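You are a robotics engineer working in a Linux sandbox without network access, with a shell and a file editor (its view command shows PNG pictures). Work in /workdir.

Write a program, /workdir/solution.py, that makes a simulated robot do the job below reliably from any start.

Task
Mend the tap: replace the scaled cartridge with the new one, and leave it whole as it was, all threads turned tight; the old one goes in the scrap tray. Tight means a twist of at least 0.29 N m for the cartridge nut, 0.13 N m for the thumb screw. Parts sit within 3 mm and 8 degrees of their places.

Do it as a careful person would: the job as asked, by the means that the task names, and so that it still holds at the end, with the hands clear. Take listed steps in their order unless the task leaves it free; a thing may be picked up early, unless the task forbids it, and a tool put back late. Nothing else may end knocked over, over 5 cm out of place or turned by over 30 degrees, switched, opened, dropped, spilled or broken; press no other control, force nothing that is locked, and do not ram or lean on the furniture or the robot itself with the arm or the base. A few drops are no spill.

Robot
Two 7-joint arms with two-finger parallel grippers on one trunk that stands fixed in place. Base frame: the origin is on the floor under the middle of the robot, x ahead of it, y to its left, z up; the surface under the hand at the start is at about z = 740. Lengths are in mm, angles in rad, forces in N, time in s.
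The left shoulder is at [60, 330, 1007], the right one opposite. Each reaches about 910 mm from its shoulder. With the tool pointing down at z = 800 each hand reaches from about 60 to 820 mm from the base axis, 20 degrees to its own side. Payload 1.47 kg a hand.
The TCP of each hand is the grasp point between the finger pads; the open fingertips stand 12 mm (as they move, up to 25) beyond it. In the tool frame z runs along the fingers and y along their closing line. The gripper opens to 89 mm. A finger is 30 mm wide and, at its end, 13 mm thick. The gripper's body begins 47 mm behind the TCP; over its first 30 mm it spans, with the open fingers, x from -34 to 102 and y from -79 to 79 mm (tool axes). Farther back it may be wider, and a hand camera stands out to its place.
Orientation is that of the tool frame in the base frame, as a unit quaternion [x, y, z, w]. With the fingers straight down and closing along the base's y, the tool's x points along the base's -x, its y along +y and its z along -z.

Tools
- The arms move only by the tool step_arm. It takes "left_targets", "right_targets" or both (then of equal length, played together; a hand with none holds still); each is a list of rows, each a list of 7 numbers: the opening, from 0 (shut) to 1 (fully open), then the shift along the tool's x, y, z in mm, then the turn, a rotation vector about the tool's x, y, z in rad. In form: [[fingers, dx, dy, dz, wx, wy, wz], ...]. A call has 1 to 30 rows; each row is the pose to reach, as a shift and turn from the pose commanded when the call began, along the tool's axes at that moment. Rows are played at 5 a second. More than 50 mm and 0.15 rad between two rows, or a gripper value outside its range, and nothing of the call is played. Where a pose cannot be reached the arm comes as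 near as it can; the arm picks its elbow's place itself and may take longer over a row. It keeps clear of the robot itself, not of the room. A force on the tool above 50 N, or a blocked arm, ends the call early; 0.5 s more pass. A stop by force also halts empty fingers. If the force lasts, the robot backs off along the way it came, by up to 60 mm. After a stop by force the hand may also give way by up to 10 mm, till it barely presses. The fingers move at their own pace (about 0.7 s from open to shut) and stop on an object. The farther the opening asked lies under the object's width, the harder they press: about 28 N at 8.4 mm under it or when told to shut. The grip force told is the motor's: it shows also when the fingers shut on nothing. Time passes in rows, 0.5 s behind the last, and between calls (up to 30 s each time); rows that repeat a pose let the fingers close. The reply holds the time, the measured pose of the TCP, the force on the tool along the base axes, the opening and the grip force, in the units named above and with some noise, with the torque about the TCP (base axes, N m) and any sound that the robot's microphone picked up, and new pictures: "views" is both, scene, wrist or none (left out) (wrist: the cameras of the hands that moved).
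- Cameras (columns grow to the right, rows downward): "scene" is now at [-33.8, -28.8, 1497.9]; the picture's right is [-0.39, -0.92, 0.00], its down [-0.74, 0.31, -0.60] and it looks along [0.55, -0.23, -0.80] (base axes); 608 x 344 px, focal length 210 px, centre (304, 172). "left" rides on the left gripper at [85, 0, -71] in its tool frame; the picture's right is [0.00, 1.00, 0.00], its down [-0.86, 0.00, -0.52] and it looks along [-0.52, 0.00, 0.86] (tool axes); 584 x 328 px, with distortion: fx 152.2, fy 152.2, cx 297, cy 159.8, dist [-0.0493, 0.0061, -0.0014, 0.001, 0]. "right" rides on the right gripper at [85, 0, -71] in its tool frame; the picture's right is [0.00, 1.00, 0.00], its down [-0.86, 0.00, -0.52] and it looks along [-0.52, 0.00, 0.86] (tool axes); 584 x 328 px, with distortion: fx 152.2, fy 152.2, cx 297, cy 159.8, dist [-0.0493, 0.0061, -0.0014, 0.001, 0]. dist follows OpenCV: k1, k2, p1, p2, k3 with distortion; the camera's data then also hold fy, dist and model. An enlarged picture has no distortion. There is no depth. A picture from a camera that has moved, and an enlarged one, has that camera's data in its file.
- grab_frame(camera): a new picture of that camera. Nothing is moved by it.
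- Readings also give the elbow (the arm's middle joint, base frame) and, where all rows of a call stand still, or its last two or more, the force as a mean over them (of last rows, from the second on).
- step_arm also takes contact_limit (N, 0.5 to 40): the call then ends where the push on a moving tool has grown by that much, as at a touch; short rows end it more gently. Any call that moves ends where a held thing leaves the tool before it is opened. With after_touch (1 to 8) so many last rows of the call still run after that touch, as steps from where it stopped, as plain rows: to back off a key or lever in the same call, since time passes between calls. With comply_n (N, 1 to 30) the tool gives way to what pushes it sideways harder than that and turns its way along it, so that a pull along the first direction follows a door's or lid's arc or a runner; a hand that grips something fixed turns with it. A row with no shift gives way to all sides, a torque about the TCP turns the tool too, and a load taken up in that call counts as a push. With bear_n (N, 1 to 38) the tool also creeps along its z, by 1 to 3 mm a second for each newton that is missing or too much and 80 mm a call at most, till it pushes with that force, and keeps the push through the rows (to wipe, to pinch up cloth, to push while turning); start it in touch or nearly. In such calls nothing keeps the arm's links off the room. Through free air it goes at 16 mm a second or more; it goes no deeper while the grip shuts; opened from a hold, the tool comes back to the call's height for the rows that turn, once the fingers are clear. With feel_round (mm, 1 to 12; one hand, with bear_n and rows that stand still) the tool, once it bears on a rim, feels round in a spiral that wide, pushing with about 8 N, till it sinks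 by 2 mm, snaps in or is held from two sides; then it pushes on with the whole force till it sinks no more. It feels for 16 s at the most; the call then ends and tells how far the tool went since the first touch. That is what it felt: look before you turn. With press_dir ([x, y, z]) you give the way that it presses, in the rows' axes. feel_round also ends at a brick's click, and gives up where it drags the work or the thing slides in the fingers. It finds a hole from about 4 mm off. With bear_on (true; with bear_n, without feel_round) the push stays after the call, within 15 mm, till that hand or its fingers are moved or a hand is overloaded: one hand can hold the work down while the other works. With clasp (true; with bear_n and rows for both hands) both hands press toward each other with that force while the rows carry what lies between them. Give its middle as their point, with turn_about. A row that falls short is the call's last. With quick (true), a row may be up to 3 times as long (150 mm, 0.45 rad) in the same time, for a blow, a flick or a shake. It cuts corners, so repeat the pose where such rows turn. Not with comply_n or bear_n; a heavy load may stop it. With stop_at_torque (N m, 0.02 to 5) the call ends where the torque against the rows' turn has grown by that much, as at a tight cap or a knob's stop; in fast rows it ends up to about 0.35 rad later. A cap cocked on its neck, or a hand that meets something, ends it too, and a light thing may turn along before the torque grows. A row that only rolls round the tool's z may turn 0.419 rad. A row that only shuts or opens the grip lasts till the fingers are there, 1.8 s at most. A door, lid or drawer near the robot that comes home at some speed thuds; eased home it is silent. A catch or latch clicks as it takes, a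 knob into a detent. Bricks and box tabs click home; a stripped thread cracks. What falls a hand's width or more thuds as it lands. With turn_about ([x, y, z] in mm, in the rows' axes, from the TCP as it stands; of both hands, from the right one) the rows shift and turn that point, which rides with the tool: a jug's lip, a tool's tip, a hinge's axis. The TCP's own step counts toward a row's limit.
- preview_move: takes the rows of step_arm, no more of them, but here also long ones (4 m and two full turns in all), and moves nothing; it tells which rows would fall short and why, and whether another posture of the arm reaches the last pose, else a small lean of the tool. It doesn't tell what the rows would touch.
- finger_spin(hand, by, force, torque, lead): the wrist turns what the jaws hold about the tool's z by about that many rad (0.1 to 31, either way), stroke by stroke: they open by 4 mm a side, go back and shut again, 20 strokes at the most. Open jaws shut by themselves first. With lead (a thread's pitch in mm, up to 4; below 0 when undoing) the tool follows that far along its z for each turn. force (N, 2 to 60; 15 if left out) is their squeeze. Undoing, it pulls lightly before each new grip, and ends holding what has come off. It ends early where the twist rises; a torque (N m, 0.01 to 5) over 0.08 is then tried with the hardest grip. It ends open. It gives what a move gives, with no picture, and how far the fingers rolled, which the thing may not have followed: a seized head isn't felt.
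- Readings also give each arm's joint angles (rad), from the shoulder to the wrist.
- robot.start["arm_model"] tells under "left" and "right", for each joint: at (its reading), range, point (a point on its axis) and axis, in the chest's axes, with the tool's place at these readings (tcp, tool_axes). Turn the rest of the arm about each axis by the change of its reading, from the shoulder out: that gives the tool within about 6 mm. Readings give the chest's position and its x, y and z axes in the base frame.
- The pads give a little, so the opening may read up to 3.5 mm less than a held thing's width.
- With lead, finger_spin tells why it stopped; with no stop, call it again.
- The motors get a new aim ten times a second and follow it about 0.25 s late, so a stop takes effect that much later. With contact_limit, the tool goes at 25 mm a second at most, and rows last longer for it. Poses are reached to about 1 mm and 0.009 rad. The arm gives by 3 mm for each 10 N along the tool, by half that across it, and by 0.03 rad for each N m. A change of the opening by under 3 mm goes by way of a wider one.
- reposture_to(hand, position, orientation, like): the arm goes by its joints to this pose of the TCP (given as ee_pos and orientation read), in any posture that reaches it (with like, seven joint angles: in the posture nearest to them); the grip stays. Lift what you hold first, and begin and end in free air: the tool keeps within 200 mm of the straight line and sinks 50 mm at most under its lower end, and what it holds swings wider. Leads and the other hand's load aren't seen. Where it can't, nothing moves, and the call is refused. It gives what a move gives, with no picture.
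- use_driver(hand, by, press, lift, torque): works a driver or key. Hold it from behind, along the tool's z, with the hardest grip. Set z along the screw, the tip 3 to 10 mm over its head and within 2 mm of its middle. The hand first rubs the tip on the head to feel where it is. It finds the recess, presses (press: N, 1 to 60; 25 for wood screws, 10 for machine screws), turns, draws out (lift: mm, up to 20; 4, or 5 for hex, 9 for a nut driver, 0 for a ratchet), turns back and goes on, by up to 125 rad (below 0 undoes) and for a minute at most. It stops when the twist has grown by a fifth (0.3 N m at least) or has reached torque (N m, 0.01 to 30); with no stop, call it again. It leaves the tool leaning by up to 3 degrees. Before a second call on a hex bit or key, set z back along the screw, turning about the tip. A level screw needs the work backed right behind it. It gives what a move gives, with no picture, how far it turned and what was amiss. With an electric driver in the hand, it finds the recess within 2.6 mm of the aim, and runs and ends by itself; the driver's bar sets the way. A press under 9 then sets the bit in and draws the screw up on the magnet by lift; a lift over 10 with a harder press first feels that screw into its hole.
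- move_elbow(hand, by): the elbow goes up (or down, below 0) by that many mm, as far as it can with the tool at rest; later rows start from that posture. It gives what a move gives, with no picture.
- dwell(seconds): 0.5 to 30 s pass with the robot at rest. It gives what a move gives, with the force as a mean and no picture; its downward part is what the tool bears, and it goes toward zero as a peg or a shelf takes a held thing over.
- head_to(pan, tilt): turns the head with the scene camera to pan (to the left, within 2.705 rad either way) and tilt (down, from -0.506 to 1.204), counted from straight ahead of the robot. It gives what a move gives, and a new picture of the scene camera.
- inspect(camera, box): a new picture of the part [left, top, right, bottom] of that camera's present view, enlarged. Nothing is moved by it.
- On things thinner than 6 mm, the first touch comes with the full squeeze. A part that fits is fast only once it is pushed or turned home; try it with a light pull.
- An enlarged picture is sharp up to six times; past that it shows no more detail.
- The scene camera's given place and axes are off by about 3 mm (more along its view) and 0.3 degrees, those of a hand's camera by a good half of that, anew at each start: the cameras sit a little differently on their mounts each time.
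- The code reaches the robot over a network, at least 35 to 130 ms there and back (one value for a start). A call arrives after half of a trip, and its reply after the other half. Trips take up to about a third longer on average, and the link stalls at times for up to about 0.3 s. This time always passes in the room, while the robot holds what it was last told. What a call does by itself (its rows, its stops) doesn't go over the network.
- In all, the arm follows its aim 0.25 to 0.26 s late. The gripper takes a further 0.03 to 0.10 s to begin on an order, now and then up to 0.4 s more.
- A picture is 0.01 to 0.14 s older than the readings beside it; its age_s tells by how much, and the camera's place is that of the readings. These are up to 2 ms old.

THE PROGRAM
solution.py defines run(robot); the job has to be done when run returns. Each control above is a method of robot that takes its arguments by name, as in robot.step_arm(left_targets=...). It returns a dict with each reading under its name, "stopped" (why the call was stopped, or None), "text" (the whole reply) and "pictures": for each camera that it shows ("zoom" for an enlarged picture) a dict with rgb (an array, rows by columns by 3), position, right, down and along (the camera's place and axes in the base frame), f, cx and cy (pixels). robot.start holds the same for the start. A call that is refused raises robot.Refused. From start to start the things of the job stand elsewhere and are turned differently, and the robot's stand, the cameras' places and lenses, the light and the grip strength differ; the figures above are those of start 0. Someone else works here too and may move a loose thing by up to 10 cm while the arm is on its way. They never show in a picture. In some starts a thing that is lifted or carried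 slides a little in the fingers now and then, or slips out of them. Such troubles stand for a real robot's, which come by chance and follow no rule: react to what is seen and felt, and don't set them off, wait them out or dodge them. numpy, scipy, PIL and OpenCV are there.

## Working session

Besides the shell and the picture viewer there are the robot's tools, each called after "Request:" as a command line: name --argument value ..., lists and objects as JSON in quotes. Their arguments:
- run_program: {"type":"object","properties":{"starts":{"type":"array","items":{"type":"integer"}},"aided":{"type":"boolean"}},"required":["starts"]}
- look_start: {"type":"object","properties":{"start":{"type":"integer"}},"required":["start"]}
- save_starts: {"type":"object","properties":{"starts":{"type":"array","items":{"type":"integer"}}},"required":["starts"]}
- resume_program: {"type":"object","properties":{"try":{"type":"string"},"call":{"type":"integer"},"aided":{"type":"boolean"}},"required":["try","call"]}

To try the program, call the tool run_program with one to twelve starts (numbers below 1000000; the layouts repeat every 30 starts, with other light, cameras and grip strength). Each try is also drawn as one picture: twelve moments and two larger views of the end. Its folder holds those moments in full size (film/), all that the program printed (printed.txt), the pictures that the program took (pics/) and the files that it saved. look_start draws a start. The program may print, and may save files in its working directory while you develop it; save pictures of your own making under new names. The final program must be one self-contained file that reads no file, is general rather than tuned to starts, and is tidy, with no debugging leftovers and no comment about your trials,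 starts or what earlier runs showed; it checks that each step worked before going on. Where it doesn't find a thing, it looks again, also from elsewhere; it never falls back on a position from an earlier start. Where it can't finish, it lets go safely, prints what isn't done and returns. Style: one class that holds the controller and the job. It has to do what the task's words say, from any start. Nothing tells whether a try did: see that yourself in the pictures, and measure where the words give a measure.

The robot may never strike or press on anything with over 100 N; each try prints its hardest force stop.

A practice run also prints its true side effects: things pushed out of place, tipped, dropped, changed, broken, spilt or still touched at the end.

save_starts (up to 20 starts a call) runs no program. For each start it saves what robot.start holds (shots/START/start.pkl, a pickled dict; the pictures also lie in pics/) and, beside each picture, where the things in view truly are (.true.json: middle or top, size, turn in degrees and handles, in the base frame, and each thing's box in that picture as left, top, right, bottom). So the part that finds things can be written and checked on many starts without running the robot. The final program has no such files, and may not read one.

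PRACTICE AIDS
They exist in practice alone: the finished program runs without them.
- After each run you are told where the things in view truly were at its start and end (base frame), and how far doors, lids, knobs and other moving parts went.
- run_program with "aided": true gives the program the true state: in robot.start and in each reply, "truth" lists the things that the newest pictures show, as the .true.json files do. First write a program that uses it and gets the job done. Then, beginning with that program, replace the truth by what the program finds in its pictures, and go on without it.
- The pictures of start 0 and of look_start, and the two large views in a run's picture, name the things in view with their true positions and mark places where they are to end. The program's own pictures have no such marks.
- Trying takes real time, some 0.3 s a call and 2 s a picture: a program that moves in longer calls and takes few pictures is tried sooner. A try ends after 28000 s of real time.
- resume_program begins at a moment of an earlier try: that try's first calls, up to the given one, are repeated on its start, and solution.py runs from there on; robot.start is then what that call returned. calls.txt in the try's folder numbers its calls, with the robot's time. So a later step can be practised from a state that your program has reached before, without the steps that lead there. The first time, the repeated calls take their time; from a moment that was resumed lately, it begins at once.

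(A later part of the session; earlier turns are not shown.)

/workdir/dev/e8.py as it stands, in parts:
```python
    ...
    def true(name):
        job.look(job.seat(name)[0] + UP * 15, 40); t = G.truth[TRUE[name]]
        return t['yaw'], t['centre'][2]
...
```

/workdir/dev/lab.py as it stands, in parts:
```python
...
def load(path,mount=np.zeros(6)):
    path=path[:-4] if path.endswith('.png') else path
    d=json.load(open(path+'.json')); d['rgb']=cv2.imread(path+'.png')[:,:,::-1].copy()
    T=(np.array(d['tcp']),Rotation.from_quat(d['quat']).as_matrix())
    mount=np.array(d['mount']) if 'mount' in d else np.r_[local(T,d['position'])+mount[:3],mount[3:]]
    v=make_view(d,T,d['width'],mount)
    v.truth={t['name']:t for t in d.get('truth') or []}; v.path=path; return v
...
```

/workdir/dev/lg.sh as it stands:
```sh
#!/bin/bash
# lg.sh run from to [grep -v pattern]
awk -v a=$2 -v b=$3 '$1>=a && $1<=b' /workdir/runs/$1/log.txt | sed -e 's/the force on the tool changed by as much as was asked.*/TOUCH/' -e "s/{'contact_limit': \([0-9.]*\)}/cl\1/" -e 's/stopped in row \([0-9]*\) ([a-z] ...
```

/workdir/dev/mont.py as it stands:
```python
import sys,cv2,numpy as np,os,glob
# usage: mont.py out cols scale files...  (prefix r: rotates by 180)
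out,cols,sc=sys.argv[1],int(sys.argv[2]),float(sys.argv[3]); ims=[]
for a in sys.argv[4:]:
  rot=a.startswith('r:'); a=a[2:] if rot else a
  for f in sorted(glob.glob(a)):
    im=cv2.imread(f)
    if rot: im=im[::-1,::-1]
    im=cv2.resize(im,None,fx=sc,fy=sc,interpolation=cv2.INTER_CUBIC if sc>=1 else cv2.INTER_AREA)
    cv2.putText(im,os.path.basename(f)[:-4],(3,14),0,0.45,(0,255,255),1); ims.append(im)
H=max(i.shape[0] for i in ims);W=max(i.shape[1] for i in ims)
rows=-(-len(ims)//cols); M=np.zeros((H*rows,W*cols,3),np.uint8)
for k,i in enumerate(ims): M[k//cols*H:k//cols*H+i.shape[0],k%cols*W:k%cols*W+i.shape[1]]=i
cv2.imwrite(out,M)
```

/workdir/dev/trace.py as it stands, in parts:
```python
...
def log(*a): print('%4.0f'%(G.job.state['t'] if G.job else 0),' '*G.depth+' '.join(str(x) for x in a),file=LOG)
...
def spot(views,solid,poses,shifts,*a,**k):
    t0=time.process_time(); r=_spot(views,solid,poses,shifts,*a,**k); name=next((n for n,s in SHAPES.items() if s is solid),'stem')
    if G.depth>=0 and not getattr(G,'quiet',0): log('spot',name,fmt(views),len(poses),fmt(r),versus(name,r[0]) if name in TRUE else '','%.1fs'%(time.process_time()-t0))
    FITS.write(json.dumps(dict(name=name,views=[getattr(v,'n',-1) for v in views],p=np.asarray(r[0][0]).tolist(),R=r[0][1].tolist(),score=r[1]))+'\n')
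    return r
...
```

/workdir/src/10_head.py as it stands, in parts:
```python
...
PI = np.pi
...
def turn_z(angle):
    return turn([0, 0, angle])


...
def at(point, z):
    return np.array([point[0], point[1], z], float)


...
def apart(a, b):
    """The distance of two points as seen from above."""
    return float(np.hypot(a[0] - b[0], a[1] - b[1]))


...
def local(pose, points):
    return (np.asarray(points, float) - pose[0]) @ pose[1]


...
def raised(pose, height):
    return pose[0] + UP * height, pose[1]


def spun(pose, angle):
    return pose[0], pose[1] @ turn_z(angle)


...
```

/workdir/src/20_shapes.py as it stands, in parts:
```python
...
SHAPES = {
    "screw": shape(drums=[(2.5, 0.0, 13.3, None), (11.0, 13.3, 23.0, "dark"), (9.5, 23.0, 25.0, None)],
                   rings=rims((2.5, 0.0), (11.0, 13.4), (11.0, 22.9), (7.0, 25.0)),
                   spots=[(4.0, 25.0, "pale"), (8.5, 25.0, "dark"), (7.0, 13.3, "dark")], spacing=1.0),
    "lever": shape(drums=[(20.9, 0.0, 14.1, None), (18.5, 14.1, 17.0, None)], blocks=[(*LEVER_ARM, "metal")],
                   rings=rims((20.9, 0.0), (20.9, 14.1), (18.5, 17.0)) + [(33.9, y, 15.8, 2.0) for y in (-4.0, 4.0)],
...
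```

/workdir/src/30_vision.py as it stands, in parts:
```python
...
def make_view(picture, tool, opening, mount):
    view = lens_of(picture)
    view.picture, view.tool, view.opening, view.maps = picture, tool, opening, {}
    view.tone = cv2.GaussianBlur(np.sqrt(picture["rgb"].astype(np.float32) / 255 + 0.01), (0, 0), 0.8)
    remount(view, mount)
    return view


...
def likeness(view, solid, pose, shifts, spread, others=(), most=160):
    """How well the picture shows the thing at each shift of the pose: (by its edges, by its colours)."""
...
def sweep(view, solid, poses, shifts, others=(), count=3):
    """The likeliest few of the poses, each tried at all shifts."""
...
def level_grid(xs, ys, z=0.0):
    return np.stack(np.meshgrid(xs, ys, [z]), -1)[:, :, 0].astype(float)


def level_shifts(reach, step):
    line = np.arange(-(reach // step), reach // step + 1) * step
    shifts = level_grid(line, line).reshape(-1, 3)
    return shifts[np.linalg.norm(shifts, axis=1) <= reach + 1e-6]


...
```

Request:
run_program --starts '[0,2,15]' --aided true

```text
start 0: the program ran to its end; ended at 29 s after 16 calls; force stops 0; side effects: none; picture: runs/020_start0/film.png
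truly, at the start (base frame, mm): new cartridge middle [517.0, 55.0, 787.0], turned -41.0 degrees; tap lever middle [513.0, -100.0, 873.0], turned -90.0 degrees; cover dome middle [547.0, -100.0, 846.0], turned -90.0 degrees; thumb screw middle [547.0, -100.0, 881.0], turned -90.0 degrees; scrap top [562.0, -363.0, 744.0], turned -105.0 degrees; scrap tray middle [562.0, -363.0, 755.0], turned -105.0 degrees; mixer tap middle [512.0, -100.0, 790.0], turned -90.0 degrees
truly, at the end (base frame, mm): new cartridge middle [517.0, 55.0, 787.0], turned -41.0 degrees; tap lever middle [513.0, -100.0, 873.0], turned -90.0 degrees; cover dome middle [547.0, -100.0, 846.0], turned -90.0 degrees; thumb screw middle [547.0, -100.0, 881.0], turned -90.0 degrees; scrap top [562.0, -363.0, 744.0], turned -105.0 degrees; tap leaflet middle [766.0, -118.0, 873.0], turned -90.0 degrees; mixer tap middle [512.0, -100.0, 790.0], turned -90.0 degrees; tap kit board middle [527.0, 136.0, 754.0], turned -100.0 degrees; scrap tray middle [562.0, -363.0, 755.0], turned -105.0 degrees
truly, parts that move: brown site box right inner wall turns from 90 (shut) to 0 (open) degrees: 0 at the start, 0 to 0 on the way, 0 at the end; brown site box right wall top turns from 90 (shut) to 0 (open) degrees: 0 at the start, 0 to 0 on the way, 0 at the end; brown site box right front ear turns from 90 (shut) to 0 (open) degrees: -0 at the start, -0 to -0 on the way, -0 at the end; brown site box right outer wall turns from 90 (shut) to 0 (open) degrees: 0 at the start, 0 to 0 on the way, 0 at the end
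e("left", [(-2.4, 0), (-1.3, 0.35), (0, 0), (1.3, 0.35), (2.0, 0)], 10.0)
    ~~~~~~~~~~~~~~^^^^^^^^^^^^^^^^^^^^^^^^^^^^^^^^^^^^^^^^^^^^^^^^^^^^^^^^^^^^^^^^^^^^^^^^
  File "solution.py", line 1504, in g
    try: r=f(self,*a,**k)
           ~^^^^^^^^^^^^^
  File "solution.py", line 854, in calibrate
    raise RuntimeError("the tap could not be measured")
RuntimeError: the tap could not be measured

t 29 cpu 5 pics 6

start 2: the program ran to its end; ended at 406 s after 490 calls; force stops 0; side effects: none; picture: runs/020_start2/film.png
truly, at the start (base frame, mm): new cartridge middle [312.0, 196.0, 773.0], turned 42.0 degrees; tap lever middle [413.0, 50.0, 873.0], turned -90.0 degrees; cover dome middle [447.0, 50.0, 846.0], turned -90.0 degrees; thumb screw middle [447.0, 50.0, 881.0], turned -90.0 degrees; scrap top [461.0, -140.0, 744.0], turned -104.0 degrees; mixer tap middle [412.0, 50.0, 790.0], turned -90.0 degrees; scrap tray middle [461.0, -140.0, 755.0], turned -104.0 degrees; tap leaflet middle [654.0, -3.0, 873.0], turned -85.0 degrees; tap kit board middle [343.0, 322.0, 754.0], turned -102.0 degrees
truly, at the end (base frame, mm): new cartridge middle [312.0, 196.0, 773.0], turned 42.0 degrees; tap lever middle [272.0, -18.0, 747.0], turned -49.0 degrees; cartridge nut middle [447.0, 50.0, 843.0], turned -56.0 degrees; cover dome middle [298.0, 110.0, 758.0], turned -143.0 degrees; thumb screw middle [291.0, 260.0, 769.0], turned -15.0 degrees; scaled cartridge middle [446.0, 50.0, 848.0], turned -90.0 degrees; scrap top [461.0, -140.0, 744.0], turned -104.0 degrees; mixer tap middle [412.0, 50.0, 790.0], turned -90.0 degrees; tap leaflet middle [654.0, -3.0, 873.0], turned -85.0 degrees; scrap tray middle [461.0, -140.0, 755.0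], turned -104.0 degrees; tap kit board middle [343.0, 322.0, 754.0], turned -102.0 degrees
t 406 cpu 67 pics 215

start 15: the program ran to its end; ended at 439 s after 506 calls; force stops 0; side effects: none; picture: runs/020_start15/film.png
truly, at the start (base frame, mm): new cartridge middle [426.0, 197.0, 787.0], turned -9.0 degrees; tap lever middle [463.0, 50.0, 873.0], turned -90.0 degrees; cover dome middle [497.0, 50.0, 846.0], turned -90.0 degrees; thumb screw middle [497.0, 50.0, 881.0], turned -90.0 degrees; scrap top [523.0, -215.0, 744.0], turned -84.0 degrees; tap kit board middle [454.0, 305.0, 754.0], turned -82.0 degrees; mixer tap middle [462.0, 50.0, 790.0], turned -90.0 degrees; tap leaflet middle [686.0, 163.0, 873.0], turned -91.0 degrees; scrap tray middle [523.0, -215.0, 755.0], turned -84.0 degrees
truly, at the end (base frame, mm): new cartridge middle [499.0, -85.0, 773.0], turned -3.0 degrees; tap lever middle [336.0, 128.0, 747.0], turned -160.0 degrees; cartridge nut middle [497.0, 49.0, 843.0], turned -23.0 degrees; cover dome middle [346.0, 4.0, 758.0], turned 115.0 degrees; thumb screw middle [426.0, 228.0, 769.0], turned 124.0 degrees; scaled cartridge middle [496.0, 49.0, 848.0], turned -91.0 degrees; scrap top [523.0, -215.0, 744.0], turned -84.0 degrees; mixer tap middle [462.0, 50.0, 790.0], turned -91.0 degrees; tap leaflet middle [686.0, 163.0, 873.0], turned -91.0 degrees; tap kit board middle [454.0, 305.0, 754.0], turned -82.0 degrees; scrap tray middle [523.0, -215.0, 755.0], turned -84.0 degrees
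t 439 cpu 72 pics 219
```

```bash
cd /workdir && grep -h CURVE runs/020_start*/log.txt | cut -c6- ; W=200 dev/lg.sh 020_start0 0 30 | head -30; python3 dev/mont.py pics/a.png 3 0.7 'r:runs/020_start0/v00*.png'
```

```text
CURVE screw initial (-90.0, 881.0)
CURVE gripped -0.03 (-90.0, 881.0)
CURVE screw undo grip 28 z 882.0 -0.05/336/-87 -0.07/339/-84 -0.03/342/-82 -0.07/345/-79 0.00/347/-76 0.00/350/-73 0.01/353/-70 0.01/356/-68 -0.01/359/-64 0.02/2/-62 -0.01/5/-59 0.01/8/-56 -0.01/10/-53 -0.03/13/-50 0.01/16/-47 0.00/19/-45 -0.03/22/-42 -0.02/25/-39 -0.02/28/-36 0.03/30/-34 -0.02/33/-30 0.04/36/-28
CURVE screw tighten grip 28 z 881.0 -0.02/34/-30 0.05/31/-33 -0.02/28/-36 0.01/25/-39 0.02/22/-42 0.01/19/-45 0.06/17/-47 -0.05/14/-50 0.05/10/-53 0.00/8/-56 0.00/5/-59 0.04/2/-62 0.02/359/-65 0.04/356/-68 0.01/354/-70 0.02/351/-73 0.01/348/-76 0.08/345/-79 0.02/342/-82 0.07/339/-85 0.07/336/-88 0.14/334/-91 -0.01/331/-93 0.05/328/-96 0.17/325/-99 0.23/322/-102 0.12/320/-104 0.26/317/-107 0.21/314/-110 0.26/311/-112 0.32/308/-115 0.30/306/-116 0.19/302/-116 0.12/299/-116 0.18/297/-116 0.18/294/-117 0.22/291/-117 0.18/288/-117 0.20/286/-117 0.07/286/-117
CURVE opened -0.03 (-117.0, 881.0)
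CURVE gripped 0.04 (-117.0, 881.0)
CURVE screw undo grip 28 z 881.0 -0.34/288/-117 -0.34/291/-115 -0.16/294/-113 -0.27/297/-110 -0.23/299/-107 -0.15/303/-104 -0.17/305/-102 -0.15/309/-99 -0.09/311/-96 -0.09/314/-93 -0.11/317/-90 -0.01/320/-87 -0.06/323/-84 0.00/326/-82 -0.04/329/-79 -0.02/332/-76 -0.03/335/-73 -0.05/338/-70 0.01/340/-67 0.03/343/-64 -0.06/346/-61 0.05/349/-59 0.05/352/-56 -0.03/354/-53 0.02/357/-50 -0.02/0/-47
CURVE nut initial (-90.0, 843.0)
CURVE gripped 0.01 (-90.0, 843.0)
CURVE nut undo grip 27 z 843.0 0.00/308/-87 0.05/311/-84 0.02/314/-81 -0.08/317/-78 0.04/320/-76 -0.05/322/-73 -0.04/325/-70 0.00/328/-67 -0.03/331/-64 0.02/334/-62 -0.03/337/-58 -0.01/340/-56 -0.02/343/-53 -0.05/345/-50 0.05/348/-47 -0.09/351/-44 -0.03/354/-42 -0.05/357/-39 0.03/360/-36 -0.03/3/-33 0.03/5/-30 -0.02/8/-27
CURVE nut tighten grip 27 z 843.0 -0.02/6/-30 0.08/3/-33 -0.01/360/-36 0.06/357/-39 -0.04/354/-42 -0.02/351/-45 -0.02/348/-47 0.05/345/-51 -0.05/343/-53 -0.01/340/-56 -0.04/337/-59 -0.03/334/-62 0.07/331/-65 -0.06/328/-68 -0.04/325/-70 -0.05/323/-73 -0.02/320/-76 -0.07/317/-79 0.01/314/-82 0.14/311/-85 0.17/308/-88 0.05/306/-90 0.36/303/-93 0.23/300/-95 0.41/298/-95 0.32/294/-96 0.23/292/-96 0.32/289/-96 0.19/286/-97 0.03/286/-97 0.10/286/-97 0.19/286/-97 0.24/286/-97 -0.12/286/-97 0.05/286/-97 -0.10/286/-97 0.17/286/-97 -0.06/286/-97 0.04/286/-97 -0.05/286/-97
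CURVE opened 0.02 (-97.0, 843.0)
CURVE gripped -0.21 (-97.0, 843.0)
CURVE nut undo grip 28 z 843.0 -0.17/288/-95 -0.24/291/-92 -0.12/294/-89 -0.09/297/-86 -0.07/300/-83 -0.06/303/-80 -0.04/306/-77 0.02/309/-74 0.05/311/-71 -0.03/314/-68 -0.03/317/-66 -0.02/320/-63 -0.07/323/-60 0.05/326/-57 0.10/329/-54 -0.03/332/-51 -0.05/334/-49 -0.06/337/-46 -0.03/340/-43 0.05/343/-40 0.03/346/-38 0.05/349/-35 0.04/351/-32 0.05/354/-29 0.02/357/-26 -0.05/0/-23
CURVE screw initial (-90.0, 881.0)
CURVE gripped -0.02 (-90.0, 881.0)
CURVE screw undo grip 28 z 882.0 -0.06/347/-88 -0.03/350/-85 -0.08/353/-82 -0.04/356/-79 -0.05/359/-76 -0.02/2/-73 -0.01/4/-70 -0.01/7/-67 -0.03/10/-65 -0.05/13/-61 0.02/16/-59 -0.03/19/-56 0.00/22/-53 0.00/25/-50 -0.04/27/-47 -0.02/30/-44 -0.03/33/-41 -0.02/36/-38 -0.05/39/-36 0.01/42/-33 -0.06/45/-30 0.00/47/-27
CURVE screw tighten grip 28 z 881.0 0.00/45/-30 -0.01/42/-33 -0.01/39/-36 0.04/36/-38 0.00/33/-41 0.00/30/-44 0.04/27/-47 -0.01/25/-50 -0.01/22/-53 0.02/19/-55 0.01/16/-59 0.02/13/-61 0.06/10/-64 0.02/7/-67 0.02/5/-70 0.07/2/-73 0.03/359/-76 0.06/356/-79 0.02/353/-81 0.03/350/-84 0.07/348/-87 0.15/345/-90 0.13/342/-93 0.11/339/-95 0.12/336/-98 0.20/334/-101 0.25/330/-104 0.20/328/-104 0.15/325/-106 0.18/322/-107 0.21/319/-109 0.26/316/-111 0.34/314/-113 0.32/311/-114 0.21/308/-116 0.33/305/-118 0.27/302/-119 0.26/299/-119 0.31/297/-119 0.20/293/-119
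CURVE opened -0.01 (-119.0, 881.0)
CURVE gripped -0.04 (-119.0, 881.0)
CURVE screw undo grip 28 z 881.0 -0.29/295/-119 -0.23/298/-119 -0.25/301/-118 -0.19/304/-118 -0.27/307/-118 -0.33/310/-118 -0.36/312/-117 -0.35/315/-114 -0.16/318/-112 -0.28/321/-109 -0.16/324/-106 -0.08/327/-104 -0.19/330/-101 -0.19/333/-98 -0.08/336/-95 -0.07/339/-92 -0.09/342/-89 -0.06/344/-86 0.02/347/-83 0.00/350/-81 0.00/353/-78 -0.03/356/-75 -0.03/359/-72 0.01/2/-69 -0.02/5/-66 -0.02/7/-64
CURVE nut initial (-90.0, 843.0)
CURVE gripped -0.08 (-90.0, 843.0)
CURVE nut undo grip 28 z 843.0 -0.11/351/-87 -0.13/354/-84 -0.07/357/-81 -0.04/0/-78 0.06/3/-75 -0.02/6/-73 -0.04/9/-70 -0.03/11/-67 -0.05/14/-64 -0.06/17/-61 -0.05/20/-58 -0.03/23/-55 0.06/26/-53 -0.03/29/-50 -0.03/32/-47 0.00/35/-44 0.01/38/-41 -0.04/40/-39 0.00/43/-36 -0.06/46/-33 -0.06/49/-30 -0.10/52/-27
CURVE nut tighten grip 28 z 843.0 0.04/49/-30 0.02/46/-33 0.01/43/-36 0.08/40/-39 0.00/38/-41 0.04/35/-44 0.05/32/-47 -0.02/29/-50 -0.03/26/-53 -0.02/23/-56 -0.04/20/-59 0.01/18/-61 -0.02/15/-64 0.05/12/-67 -0.03/9/-70 -0.03/6/-73 0.07/3/-76 0.05/1/-78 -0.09/358/-81 0.11/355/-84 0.07/352/-87 0.21/349/-90 0.33/346/-92 0.44/344/-95 0.35/341/-95 0.38/338/-95 0.24/335/-95 0.35/332/-95 0.38/330/-97 0.66/327/-99 0.78/325/-101 0.33/321/-101 0.48/319/-101 0.41/315/-101 0.37/312/-101 0.22/309/-101 0.32/307/-101 0.28/304/-102 0.44/301/-102 0.56/299/-102
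CURVE opened -0.04 (-102.0, 843.0)
CURVE gripped -0.01 (-102.0, 843.0)
CURVE nut undo grip 27 z 843.0 -0.39/300/-102 -0.41/302/-102 -0.55/305/-101 -0.53/308/-101 -0.43/311/-101 -0.39/314/-101 -0.34/317/-101 -0.25/320/-101 -0.24/323/-101 -0.43/325/-101 -0.69/328/-100 -0.51/331/-97 -0.09/334/-94 -0.14/337/-91 0.04/340/-88 -0.11/343/-85 -0.09/346/-82 -0.04/349/-79 -0.01/352/-76 -0.05/355/-73 0.05/357/-71 0.00/0/-67 -0.01/3/-65 0.00/6/-62 -0.04/9/-59 -0.03/12/-56
 0 > survey r
 4 . 16 l [330.1 439.2 1099.9] t0.00 y0.95 [0.3 -0.7 -0.4 2.2 -0.3 1.6 -2.2] F [-0.7, -1.1, 0.3] Mz -0.03 w 88.7 0.1 
 5 . move_elbow l [330.2 439. 1099.8] t0.00 y0.95 [-0.1 -0.6 -0.2 2.2 -0.1 1.6 -2.5] F [-0.1, 0.5, -0.3] Mz 0.02 w 88.7 0.1 {'hand': 'left', 'by': 300} {'OOR': 'row 1'}
 8 . 14 r [329.6 -440.7 1099.8] t0.00 y-0.95 [0.9 -1. -0.7 2.2 -0.6 1.8 -1.9] F [0.7, 0.0, 0.3] Mz 0.0 w 88.6 0.1 
 10 . move_elbow r [329.8 -440.3 1099.7] t0.00 y-0.95 [0.1 -0.7 -0.3 2.2 -0.2 1.6 -2.4] F [-0.3, -0.7, 0.4] Mz -0.03 w 88.6 0.1 {'hand': 'right', 'by': 300} {'right hand out of reach, approached as fa
 14 . 16 l [361.3 59.2 1149.1] t0.00 y0.00 [0.3 -0.2 0.4 1.7 0.1 1.6 -2.5] F [-0.5, -0.1, -0.1] Mz 0.01 w 88.7 0.0 
 14 spot body [v1] 7 [([720.3 20.6 740. ] ln0.00 x-3.09 z-1.86) 0.38] 2.1s
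 14 spot leaflet [v1] 9 [([881.6 7.6 740. ] ln0.47 x-3.12 z0.02) 0.24] 0.4s
 14 > calibrate l left [[-2.40 0] [-1.30 0.35] [0 0] [1.30 0.35] [2.00 0]] 10.00
 19 . 14 l [682.4 26.3 958.7] t0.01 y0.27 [0.4 1.1 0.2 0.4 -0.2 1.7 -2.4] F [-0.5, -0.6, -0.2] Mz 0.0 w 88.7 0.0 {'OOR': 'row 10 (row 10: the arm is stretched; short by 16.0 mm and 0.017 rad)'}
 22 . 11 l [705.4 25.3 934.9] t0.35 y1.37 [0.4 0.6 0. 1.4 -0. 0.8 -1.3] F [-0.5, -0.1, 0.8] Mz -0.01 w 88.7 0.0 
 24 . 9 l [715.4 21.7 936.8] t0.09 y2.59 [0.5 1.1 -0.2 0.4 0.1 1.5 -0.1] F [1.1, 0.0, 0.7] Mz 0.0 w 88.7 0.1 {'OOR': 'row 8 (row 8: the arm is stretched; short by 5.0 mm and 0.14 rad)'}
 27 . 9 l [707.7 26.7 933.2] t0.35 y4.00 [0.7 0.7 -0.4 1.4 0.4 0.8 1.1] F [0.2, 0.9, 0.4] Mz -0.03 w 88.7 0.1 
 29 . 7 l [715.9 22.3 935.9] t0.09 y4.61 [0.5 1.1 -0.3 0.4 0.3 1.5 1.9] F [0.1, 0.1, 0.0] Mz -0.01 w 88.7 0.1 {'OOR': 'row 6 (row 6: the arm is stretched; short by 5.0 mm and 0.122 rad)'}
 29 ! calibrate RuntimeError('the tap could not be measured')
 29 ! survey RuntimeError('the tap could not be measured')
 29 Traceback (most recent call last):
```

View /workdir/pics/a.png

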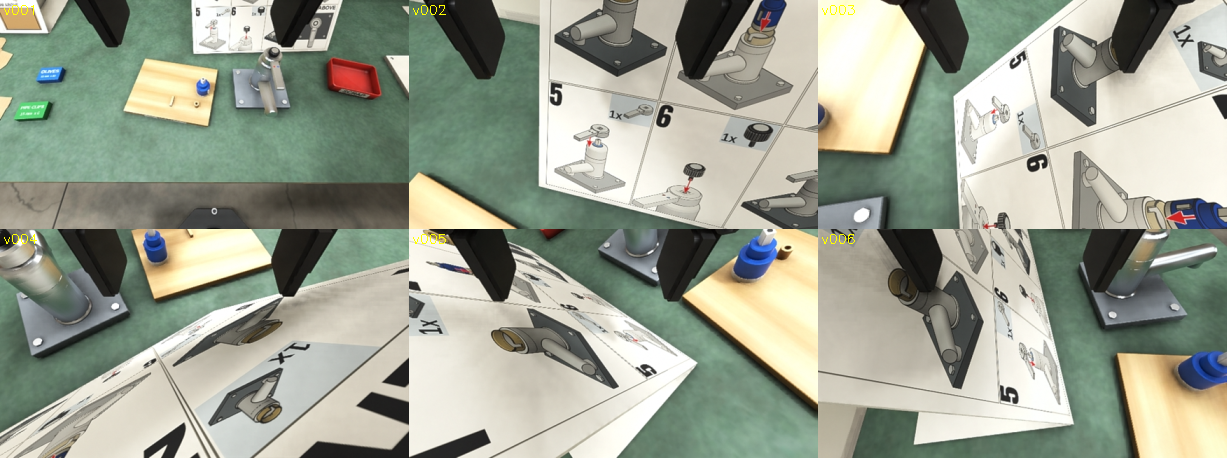

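```bash
cd /workdir && cat > dev/t7.py <<'E'
exec(open('/workdir/dev/lab.py').read())
import time
for f in sorted(glob.glob('/workdir/runs/0[12]*/v001.json')):
    d=json.load(open(f))
    if 'mount' not in d or abs(d['tcp'][2]-1150)>5: continue
    v=load(f[:-5]); tr=v.truth.get('thumb screw') or v.truth.get('cover dome')
    if not tr: continue
    poses = [(np.array([520.0, 0, 740]), turn_z(PI + angle)) for angle in np.arange(-3, 4) * 0.15]
    shifts = level_grid(np.arange(-230, 231, 7), np.arange(-330, 331, 7)).reshape(-1, 3)
    c=sweep(v,SHAPES['body'],poses,shifts,count=8); t=at(tr['centre'],740)
    out=[]
    for p in c:
        q,s=spot([v],SHAPES['body'],[p],np.zeros((1,3)),(10,10,0,0,0,0.2),count=1); out.append('%.0f:%.2f'%(apart(q[0],t),s))
    q,s=spot([v],SHAPES['body'],[(t,turn_z(PI))],level_shifts(6,2),(10,10,0,0,0,0.2),count=1)
    e,cc=likeness(v,SHAPES['body'],q,np.zeros((1,3)),3)
    print(f.split('/')[-2],' '.join(out),'| true %.2f e%.2f c%.2f'%(s,e[0],cc[0]))
E
python3 dev/t7.py
```

```text
016_start0 4:0.40 1:0.28 5:0.29 211:0.38 27:0.27 28:0.23 15:0.20 17:0.19 | true 0.61 e0.61 c0.90
016_start2 2:0.66 3:0.21 6:0.22 22:0.31 30:0.24 31:0.15 26:0.12 34:0.12 | true 0.66 e0.64 c1.00
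016_start5 1:0.67 3:0.25 4:0.25 26:0.35 31:0.30 253:0.21 252:0.24 251:0.16 | true 0.67 e0.62 c0.96
019_start0 3:0.60 1:0.29 5:0.29 211:0.33 26:0.27 17:0.20 28:0.23 18:0.21 | true 0.60 e0.60 c0.89
019_start1 4:0.60 1:0.31 13:0.24 22:0.16 9:0.15 27:0.22 6:0.19 15:0.18 | true 0.60 e0.55 c0.93
019_start15 3:0.46 4:0.24 10:0.20 17:0.26 10:0.21 24:0.14 26:0.15 20:0.20 | true 0.63 e0.55 c0.92
019_start17 2:0.74 6:0.28 9:0.25 25:0.35 30:0.34 15:0.20 13:0.21 31:0.13 | true 0.74 e0.60 c1.00
019_start2 2:0.67 4:0.22 6:0.23 23:0.29 31:0.25 31:0.14 31:0.12 41:0.13 | true 0.67 e0.62 c0.99
019_start20 2:0.58 8:0.20 8:0.18 223:0.16 208:0.21 228:0.17 24:0.14 202:0.16 | true 0.57 e0.57 c0.96
019_start24 3:0.71 4:0.29 11:0.23 30:0.31 22:0.31 31:0.16 21:0.18 10:0.20 | true 0.71 e0.59 c1.00
019_start4 10:0.39 6:0.24 2:0.26 19:0.25 20:0.20 17:0.18 34:0.21 21:0.14 | true 0.56 e0.57 c0.91
020_start0 2:0.54 1:0.27 5:0.29 27:0.27 211:0.38 18:0.20 17:0.20 29:0.23 | true 0.59 e0.61 c0.87
020_start15 3:0.47 4:0.23 5:0.22 18:0.24 25:0.15 31:0.24 17:0.19 19:0.19 | true 0.62 e0.56 c0.92
020_start2 2:0.66 3:0.22 6:0.23 22:0.31 31:0.24 31:0.14 26:0.14 40:0.13 | true 0.66 e0.62 c1.00
```

```bash
cd /workdir && cat > dev/t7.py <<'E'
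exec(open('/workdir/dev/lab.py').read())
import time,pickle
def tap_fits(v):
    poses = [(np.array([520.0, 0, 740]), turn_z(PI + angle)) for angle in np.arange(-3, 4) * 0.15]
    shifts = level_grid(np.arange(-230, 231, 7), np.arange(-330, 331, 7)).reshape(-1, 3)
    out=[]
    for p in sweep(v,SHAPES['body'],poses,shifts,count=8):
        if any(apart(p[0],o[0][0])<10 and o[1]>0.5 for o in out): continue
        q,s=spot([v],SHAPES['body'],[spun(p,a) for a in np.arange(-2,3)*0.04],level_shifts(12,2),(10,10,0,0,0,0.2),count=2)
        ss=spot([v],SHAPES['screw'],[raised(q,129)],level_shifts(8,2),(3,3,0,0,0,0),count=1)[1]
        out.append((q,s,ss))
    return out
views=[]
for f in sorted(glob.glob('/workdir/runs/0[12]*/v001.json')):
    d=json.load(open(f))
    if 'mount' not in d or abs(d['tcp'][2]-1150)>5: continue
    v=load(f[:-5]); tr=v.truth.get('thumb screw') or v.truth.get('cover dome')
    if tr: views.append((f.split('/')[-2],v,at(tr['centre'],740)))
for s in range(0,30,2):
    st=pickle.load(open(f'/workdir/shots/{s}/start.pkl','rb')); p=st['pictures']['left']
    T=(np.array(st['left_ee_pos']),Rotation.from_quat(st['left_orientation']).as_matrix())
    tr=[t for f in glob.glob(f'/workdir/shots/{s}/**/*.true.json',recursive=True) for t in (lambda j: j if isinstance(j,list) else j.get('things',[]))(json.load(open(f))) if t['name']=='cover dome']
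    if tr: views.append((f'shot{s}',make_view(p,T,88.7,np.r_[local(T,p['position']),0,0,0]),at(tr[0]['centre'],740)))
for n,v,t in views:
    t0=time.time(); o=tap_fits(v)
    good=max([x for x in o if apart(x[0][0],t)<12],key=lambda x:x[1],default=(0,0,0)); bad=max([x for x in o if apart(x[0][0],t)>=12],key=lambda x:x[1]+x[2],default=(0,0,0))
    print(n,'good %.2f %.2f  bad %.2f %.2f  %.1fs'%(*good[1:],*bad[1:],time.time()-t0))
E
python3 dev/t7.py
```

```text
016_start0 good 0.61 0.60  bad 0.35 0.38  5.5s
016_start2 good 0.66 0.64  bad 0.36 0.36  4.3s
016_start5 good 0.67 0.78  bad 0.39 0.28  4.3s
019_start0 good 0.60 0.58  bad 0.35 0.59  3.8s
019_start1 good 0.61 0.49  bad 0.22 0.49  3.8s
019_start15 good 0.63 0.61  bad 0.31 0.30  4.1s
019_start17 good 0.74 0.55  bad 0.36 0.34  4.1s
019_start2 good 0.67 0.63  bad 0.39 0.21  3.9s
019_start20 good 0.58 0.73  bad 0.31 0.14  3.9s
019_start24 good 0.71 0.71  bad 0.28 0.73  3.8s
019_start4 good 0.56 0.58  bad 0.35 0.35  3.7s
020_start0 good 0.59 0.59  bad 0.34 0.38  3.8s
020_start15 good 0.62 0.59  bad 0.30 0.22  3.7s
020_start2 good 0.66 0.64  bad 0.26 0.38  3.7s
shot0 good 0.55 0.45  bad 0.44 0.43  4.3s
shot2 good 0.63 0.43  bad 0.43 0.18  3.5s
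shot4 good 0.59 0.00  bad 0.36 0.00  3.5s
shot6 good 0.50 0.00  bad 0.40 0.00  3.3s
shot8 good 0.59 0.46  bad 0.28 0.16  3.6s
shot10 good 0.55 0.45  bad 0.36 0.28  3.4s
shot12 good 0.60 0.00  bad 0.29 0.07  3.4s
shot14 good 0.57 0.00  bad 0.29 0.13  3.9s
shot16 good 0.58 0.47  bad 0.36 0.28  3.6s
shot18 good 0.56 0.51  bad 0.23 0.40  3.6s
shot20 good 0.42 0.52  bad 0.23 0.21  4.2s
shot22 good 0.48 0.04  bad 0.24 0.21  3.8s
shot24 good 0.54 0.50  bad 0.38 0.27  3.8s
shot26 good 0.59 0.68  bad 0.42 0.24  3.4s
shot28 good 0.50 0.46  bad 0.20 0.28  3.5s
```

```bash
cd /workdir && python3 - <<'E'
import re,numpy as np
for r in ('020_start2','020_start15'):
    last=None
    for l in open(f'runs/{r}/log.txt'):
        m=re.match(r'\s*(\d+)\s+\. \S+ l \[([^\]]*)\] t(\S+) y(\S+) \[([^\]]*)\]',l)
        if m:
            p=np.array(m[2].split(),float); q=np.array(m[5].split(),float)
            if last is None or np.abs(q[:3]-last).max()>0.35: print(r,m[1],p.round(),'az%.1f'%np.arctan2(p[1]-330,p[0]-60),q); last=q[:3]
E
grep -n "joint" runs/019_start20/log.txt | head -3 | cut -c1-400
```

```text
020_start2 3 [ 330.  440. 1100.] az0.4 [ 0.5 -0.8 -0.5  2.2 -0.4  1.7 -2.1]
020_start2 5 [ 330.  440. 1100.] az0.4 [-0.  -0.6 -0.2  2.2 -0.1  1.6 -2.4]
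020_start2 13 [ 360.   60. 1150.] az-0.7 [ 0.4 -0.2  0.3  1.7  0.1  1.6 -2.5]
020_start2 42 [ 318.  351. 1119.] az0.1 [ 0.3 -0.7 -0.2  2.2 -0.1  1.7 -2.3]
020_start2 94 [ 360.   59. 1150.] az-0.7 [ 0.6 -0.2  0.1  1.7  0.   1.6 -2.4]
020_start2 106 [310. 199. 848.] az-0.5 [ 0.2 -0.5  0.3  2.9  0.2  0.8  0.5]
020_start2 110 [312. 197. 847.] az-0.5 [ 0.5 -0.5 -0.1  2.9 -0.   0.7 -1.3]
020_start2 116 [447.  50. 925.] az-0.6 [ 0.8  0.1 -0.2  2.1  0.   1.  -2.4]
020_start2 161 [448.  50. 910.] az-0.6 [ 0.4  0.1  0.2  2.1 -0.   0.9 -3.1]
020_start2 162 [448.  50. 910.] az-0.6 [-0.1  0.1  0.8  2.1 -0.1  0.9 -3. ]
020_start2 164 [448.  50. 910.] az-0.6 [-0.5  0.2  1.1  2.1 -0.2  1.  -3.1]
020_start2 168 [447.  50. 909.] az-0.6 [-0.7  0.5  1.5  2.1 -0.6  1.1 -3. ]
020_start2 208 [447.  50. 910.] az-0.6 [-0.1  0.1  0.8  2.1 -0.1  0.9  2.3]
020_start2 213 [447.  49. 910.] az-0.6 [-0.7  0.7  1.5  2.1 -0.7  1.2 -2.4]
020_start2 217 [447.  49. 910.] az-0.6 [-0.1  0.1  0.8  2.1 -0.1  1.   2.4]
020_start2 222 [447.  50. 910.] az-0.6 [-0.7  0.7  1.5  2.1 -0.7  1.2 -2.4]
020_start2 227 [447.  50. 911.] az-0.6 [-0.1  0.1  0.8  2.1 -0.1  1.   2.3]
020_start2 232 [448.  50. 911.] az-0.6 [-0.7  0.7  1.5  2.1 -0.7  1.2 -2.4]
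020_start2 237 [447.  49. 912.] az-0.6 [-0.1  0.1  0.8  2.1 -0.1  1.   2.4]
020_start2 242 [447.  50. 912.] az-0.6 [-0.7  0.7  1.5  2.1 -0.7  1.2 -2.4]
020_start2 246 [448.  50. 915.] az-0.6 [-0.1  0.1  0.8  2.1 -0.1  1.   2.3]
020_start2 253 [289. 259. 826.] az-0.3 [-0.1 -0.6  0.5  3.   0.4  0.8  1.6]
020_start2 268 [447.  49. 924.] az-0.6 [ 1.2  0.1 -0.6  2.1  0.1  1.  -2.5]
020_start2 306 [296. 110. 855.] az-0.8 [ 1.2 -0.4 -0.5  2.7 -0.2  0.8 -2.4]
020_start2 312 [299. 110. 771.] az-0.7 [ 1.3 -0.  -0.5  2.8 -0.1  0.4 -2.6]
020_start2 367 [447.  50. 859.] az-0.6 [ 0.9  0.2 -0.3  2.2  0.1  0.8 -3.1]
020_start2 369 [447.  50. 859.] az-0.6 [ 0.4  0.2  0.2  2.2 -0.1  0.8 -3. ]
020_start2 371 [447.  50. 860.] az-0.6 [-0.1  0.2  0.7  2.2 -0.2  0.8 -3. ]
020_start2 374 [447.  50. 859.] az-0.6 [-0.4  0.3  1.1  2.2 -0.4  0.9 -3. ]
020_start2 379 [447.  49. 859.] az-0.6 [-0.6  0.7  1.4  2.1 -0.8  1.  -3.1]
020_start15 3 [ 331.  440. 1099.] az0.4 [ 0.7 -0.9 -0.6  2.2 -0.5  1.7 -2. ]
020_start15 4 [ 331.  439. 1099.] az0.4 [-0.1 -0.6 -0.2  2.2 -0.1  1.6 -2.4]
020_start15 12 [ 359.   59. 1150.] az-0.7 [ 0.4 -0.2  0.3  1.7  0.1  1.6 -2.5]
020_start15 18 [500.  51. 935.] az-0.6 [ 0.3  0.2  0.3  1.9 -0.1  1.1 -2.4]
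020_start15 42 [ 368.  350. 1120.] az0.1 [ 0.3 -0.6 -0.2  2.1 -0.1  1.6 -2.3]
020_start15 93 [ 360.   59. 1152.] az-0.7 [ 0.6 -0.2  0.1  1.7  0.   1.6 -2.4]
020_start15 108 [426. 198. 862.] az-0.3 [ 0.2 -0.1  0.2  2.5  0.   0.8  0.2]
020_start15 129 [497. -86. 872.] az-0.8 [ 0.5  0.6  0.3  1.6 -0.2  1.   0.9]
020_start15 143 [496.  51. 926.] az-0.6 [-0.3  0.3  1.   1.9 -0.3  1.1 -2.2]
020_start15 192 [497.  50. 910.] az-0.6 [-0.6  0.7  1.4  1.9 -0.8  1.2 -3.1]
020_start15 196 [497.  50. 910.] az-0.6 [-0.6  1.2  1.7  1.8 -1.2  1.6 -3.1]
020_start15 198 [497.  50. 910.] az-0.6 [-0.4  1.6  2.   1.8 -1.5  2.  -3.1]
020_start15 281 [427. 230. 826.] az-0.3 [-1.2  1.7  1.8  2.4 -1.5  1.8  2.8]
020_start15 296 [498.  50. 925.] az-0.6 [-0.4  1.6  2.   1.8 -1.5  2.  -1.8]
020_start15 309 [345.  94. 851.] az-0.7 [-1.3  0.3  2.   2.6 -0.4  0.8  2.9]
020_start15 311 [347.  95. 789.] az-0.7 [-1.2 -0.1  1.9  2.6  0.2  0.5  2.5]
020_start15 325 [498.  50. 904.] az-0.6 [-0.5  0.5  1.2  1.9 -0.6  1.1  1.7]
020_start15 338 [347.   7. 855.] az-0.8 [-0.6  1.   1.6  2.3 -1.1  1.2 -0.4]
020_start15 401 [497.  49. 860.] az-0.6 [-0.5  1.7  1.9  1.9 -1.6  1.9 -3.1]
212: 280   . 17 l [ 426.5 -113.9  922.9] t0.00 y-0.16 j-1.82 F [0.4, 0.1, 0.1] Mz -0.01 w 50.4 28.4   {'left hand out of reach, approached as far as the arm can': 'row 8 (row 8: joint 1 at its end (1 is at the shoulder); short by 29.0 mm and 0.035 rad)'}
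216: 281    . 13 l [ 426.7 -113.5  922.8] t0.00 y-0.16 j-1.82 F [0.2, -0.6, 0.2] Mz -0.02 w 50.4 27.9   {'left hand out of reach, approached as far as the arm can': 'row 1 (row 1: joint 1 at its end (1 is at the shoulder); short by 12.0 mm and 0.017 rad)'}
221: 284    . 16 l [ 424.9 -116.1  914.7] t0.01 y-0.15 j-1.80 F [-0.1, -0.2, -0.2] Mz -0.03 w 50.4 27.8 {'contact_limit': 4}  {'left hand out of reach, approached as far as the arm can': 'row 2 (row 2: joint 1 at its end (1 is at the shoulder); short by 11.0 mm and 0.0 rad)'}
```

```bash
cd /workdir && for f in $(grep -l "left the tool" runs/*/log.txt); do echo $f; grep -B7 "left the tool" $f | grep -v "spot\|in_hand" | sed -e 's/  */ /g' | cut -c1-150; done | head -60
```

```text
runs/019_start1/log.txt
 628 > pick_up l screw ([608.4 101.7 756.1] ln0.00 x0.00 z0.42)
 630 . 3 l [608.8 102.6 814.4] t0.00 y0.00 j-2.60 F [-0.2, -0.1, -0.1] Mz 0.02 w 37.7 0.1 
 632 . 4 l [610.1 102.4 796.3] t0.00 y0.00 j-2.59 F [0.2, -0.9, -0.2] Mz 0.0 w 37.7 0.0 {'contact_limit': 5} 
 633 . 1 l [610.2 102.3 796.4] t0.00 y0.00 j-2.59 F [0.2, -0.6, -0.3] Mz 0.04 w 22.1 28.0 
 633 > lift l
 634 . 4 l [608.2 101.9 817.1] t0.00 y0.00 j-2.60 F [0.1, -0.2, -0.5] Mz -0.03 w 22.1 27.8 {'contact_limit': 35} 
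 634 > insert l screw
 639 . 27 l [608. 99.2 931.3] t0.00 y4.08 j1.25 F [-1.0, -0.3, -1.0] Mz 0.01 w 0.0 22.8 stopped in row 19 (left hand): the held thing left the tool; t
runs/019_start4/log.txt
 366 > pick_up l new ([666.6 211.9 754.6] ln0.00 x0.97 z2.29)
 369 . 3 l [666.5 212. 853.3] t0.01 y4.11 j1.05 F [0.8, -0.7, 0.0] Mz 0.0 w 49.5 0.1 
 372 . 11 l [667.2 213.2 802.6] t0.01 y4.11 j1.04 F [-0.5, -0.2, 0.2] Mz -0.02 w 49.5 0.1 {'contact_limit': 5} 
 373 . 1 l [667.2 213.2 802.6] t0.01 y4.11 j1.04 F [0.7, -0.6, 0.0] Mz 0.04 w 34.5 28.0 
 373 > lift l
 374 . 3 l [667.6 212.6 817.8] t0.00 y4.11 j1.04 F [-0.6, 0.9, 0.1] Mz 0.01 w 34.5 27.7 {'contact_limit': 35} 
 374 > insert l new
 379 . 26 l [630.6 57.7 897.7] t0.00 y0.71 j-1.84 F [-0.8, -0.9, -1.0] Mz 0.02 w 0.1 22.8 stopped in row 20 (left hand): the held thing left the tool;
--
 563 > pick_up l new ([ 404.4 -229.8 758.1] ln1.56 x1.27 z-0.26)
 567 . 9 l [ 431. -236.7 807.2] t0.00 y2.88 j0.77 F [-0.1, -0.3, 0.1] Mz 0.01 w 50.2 0.1 
 569 . 7 l [ 431.8 -237.1 773.9] t0.00 y2.88 j0.78 F [0.2, -0.5, -0.7] Mz 0.0 w 50.2 0.1 {'contact_limit': 5} 
 571 . 1 l [ 431.8 -236.7 774.1] t0.01 y2.88 j0.78 F [-0.1, 0.2, 2.6] Mz 0.0 w 37.1 28.0 
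 571 > lift l
 572 . 3 l [ 431. -236.6 788.1] t0.01 y2.88 j0.78 F [0.8, 0.9, -0.9] Mz 0.0 w 37.1 28.2 {'contact_limit': 35} 
 572 > park l
 574 . 7 l [ 426.1 -247.9 856.6] t0.01 y2.88 j0.78 F [-0.1, -0.2, -0.2] Mz 0.0 w 0.0 19.6 stopped in row 7 (left hand): the held thing left the tool; 
```

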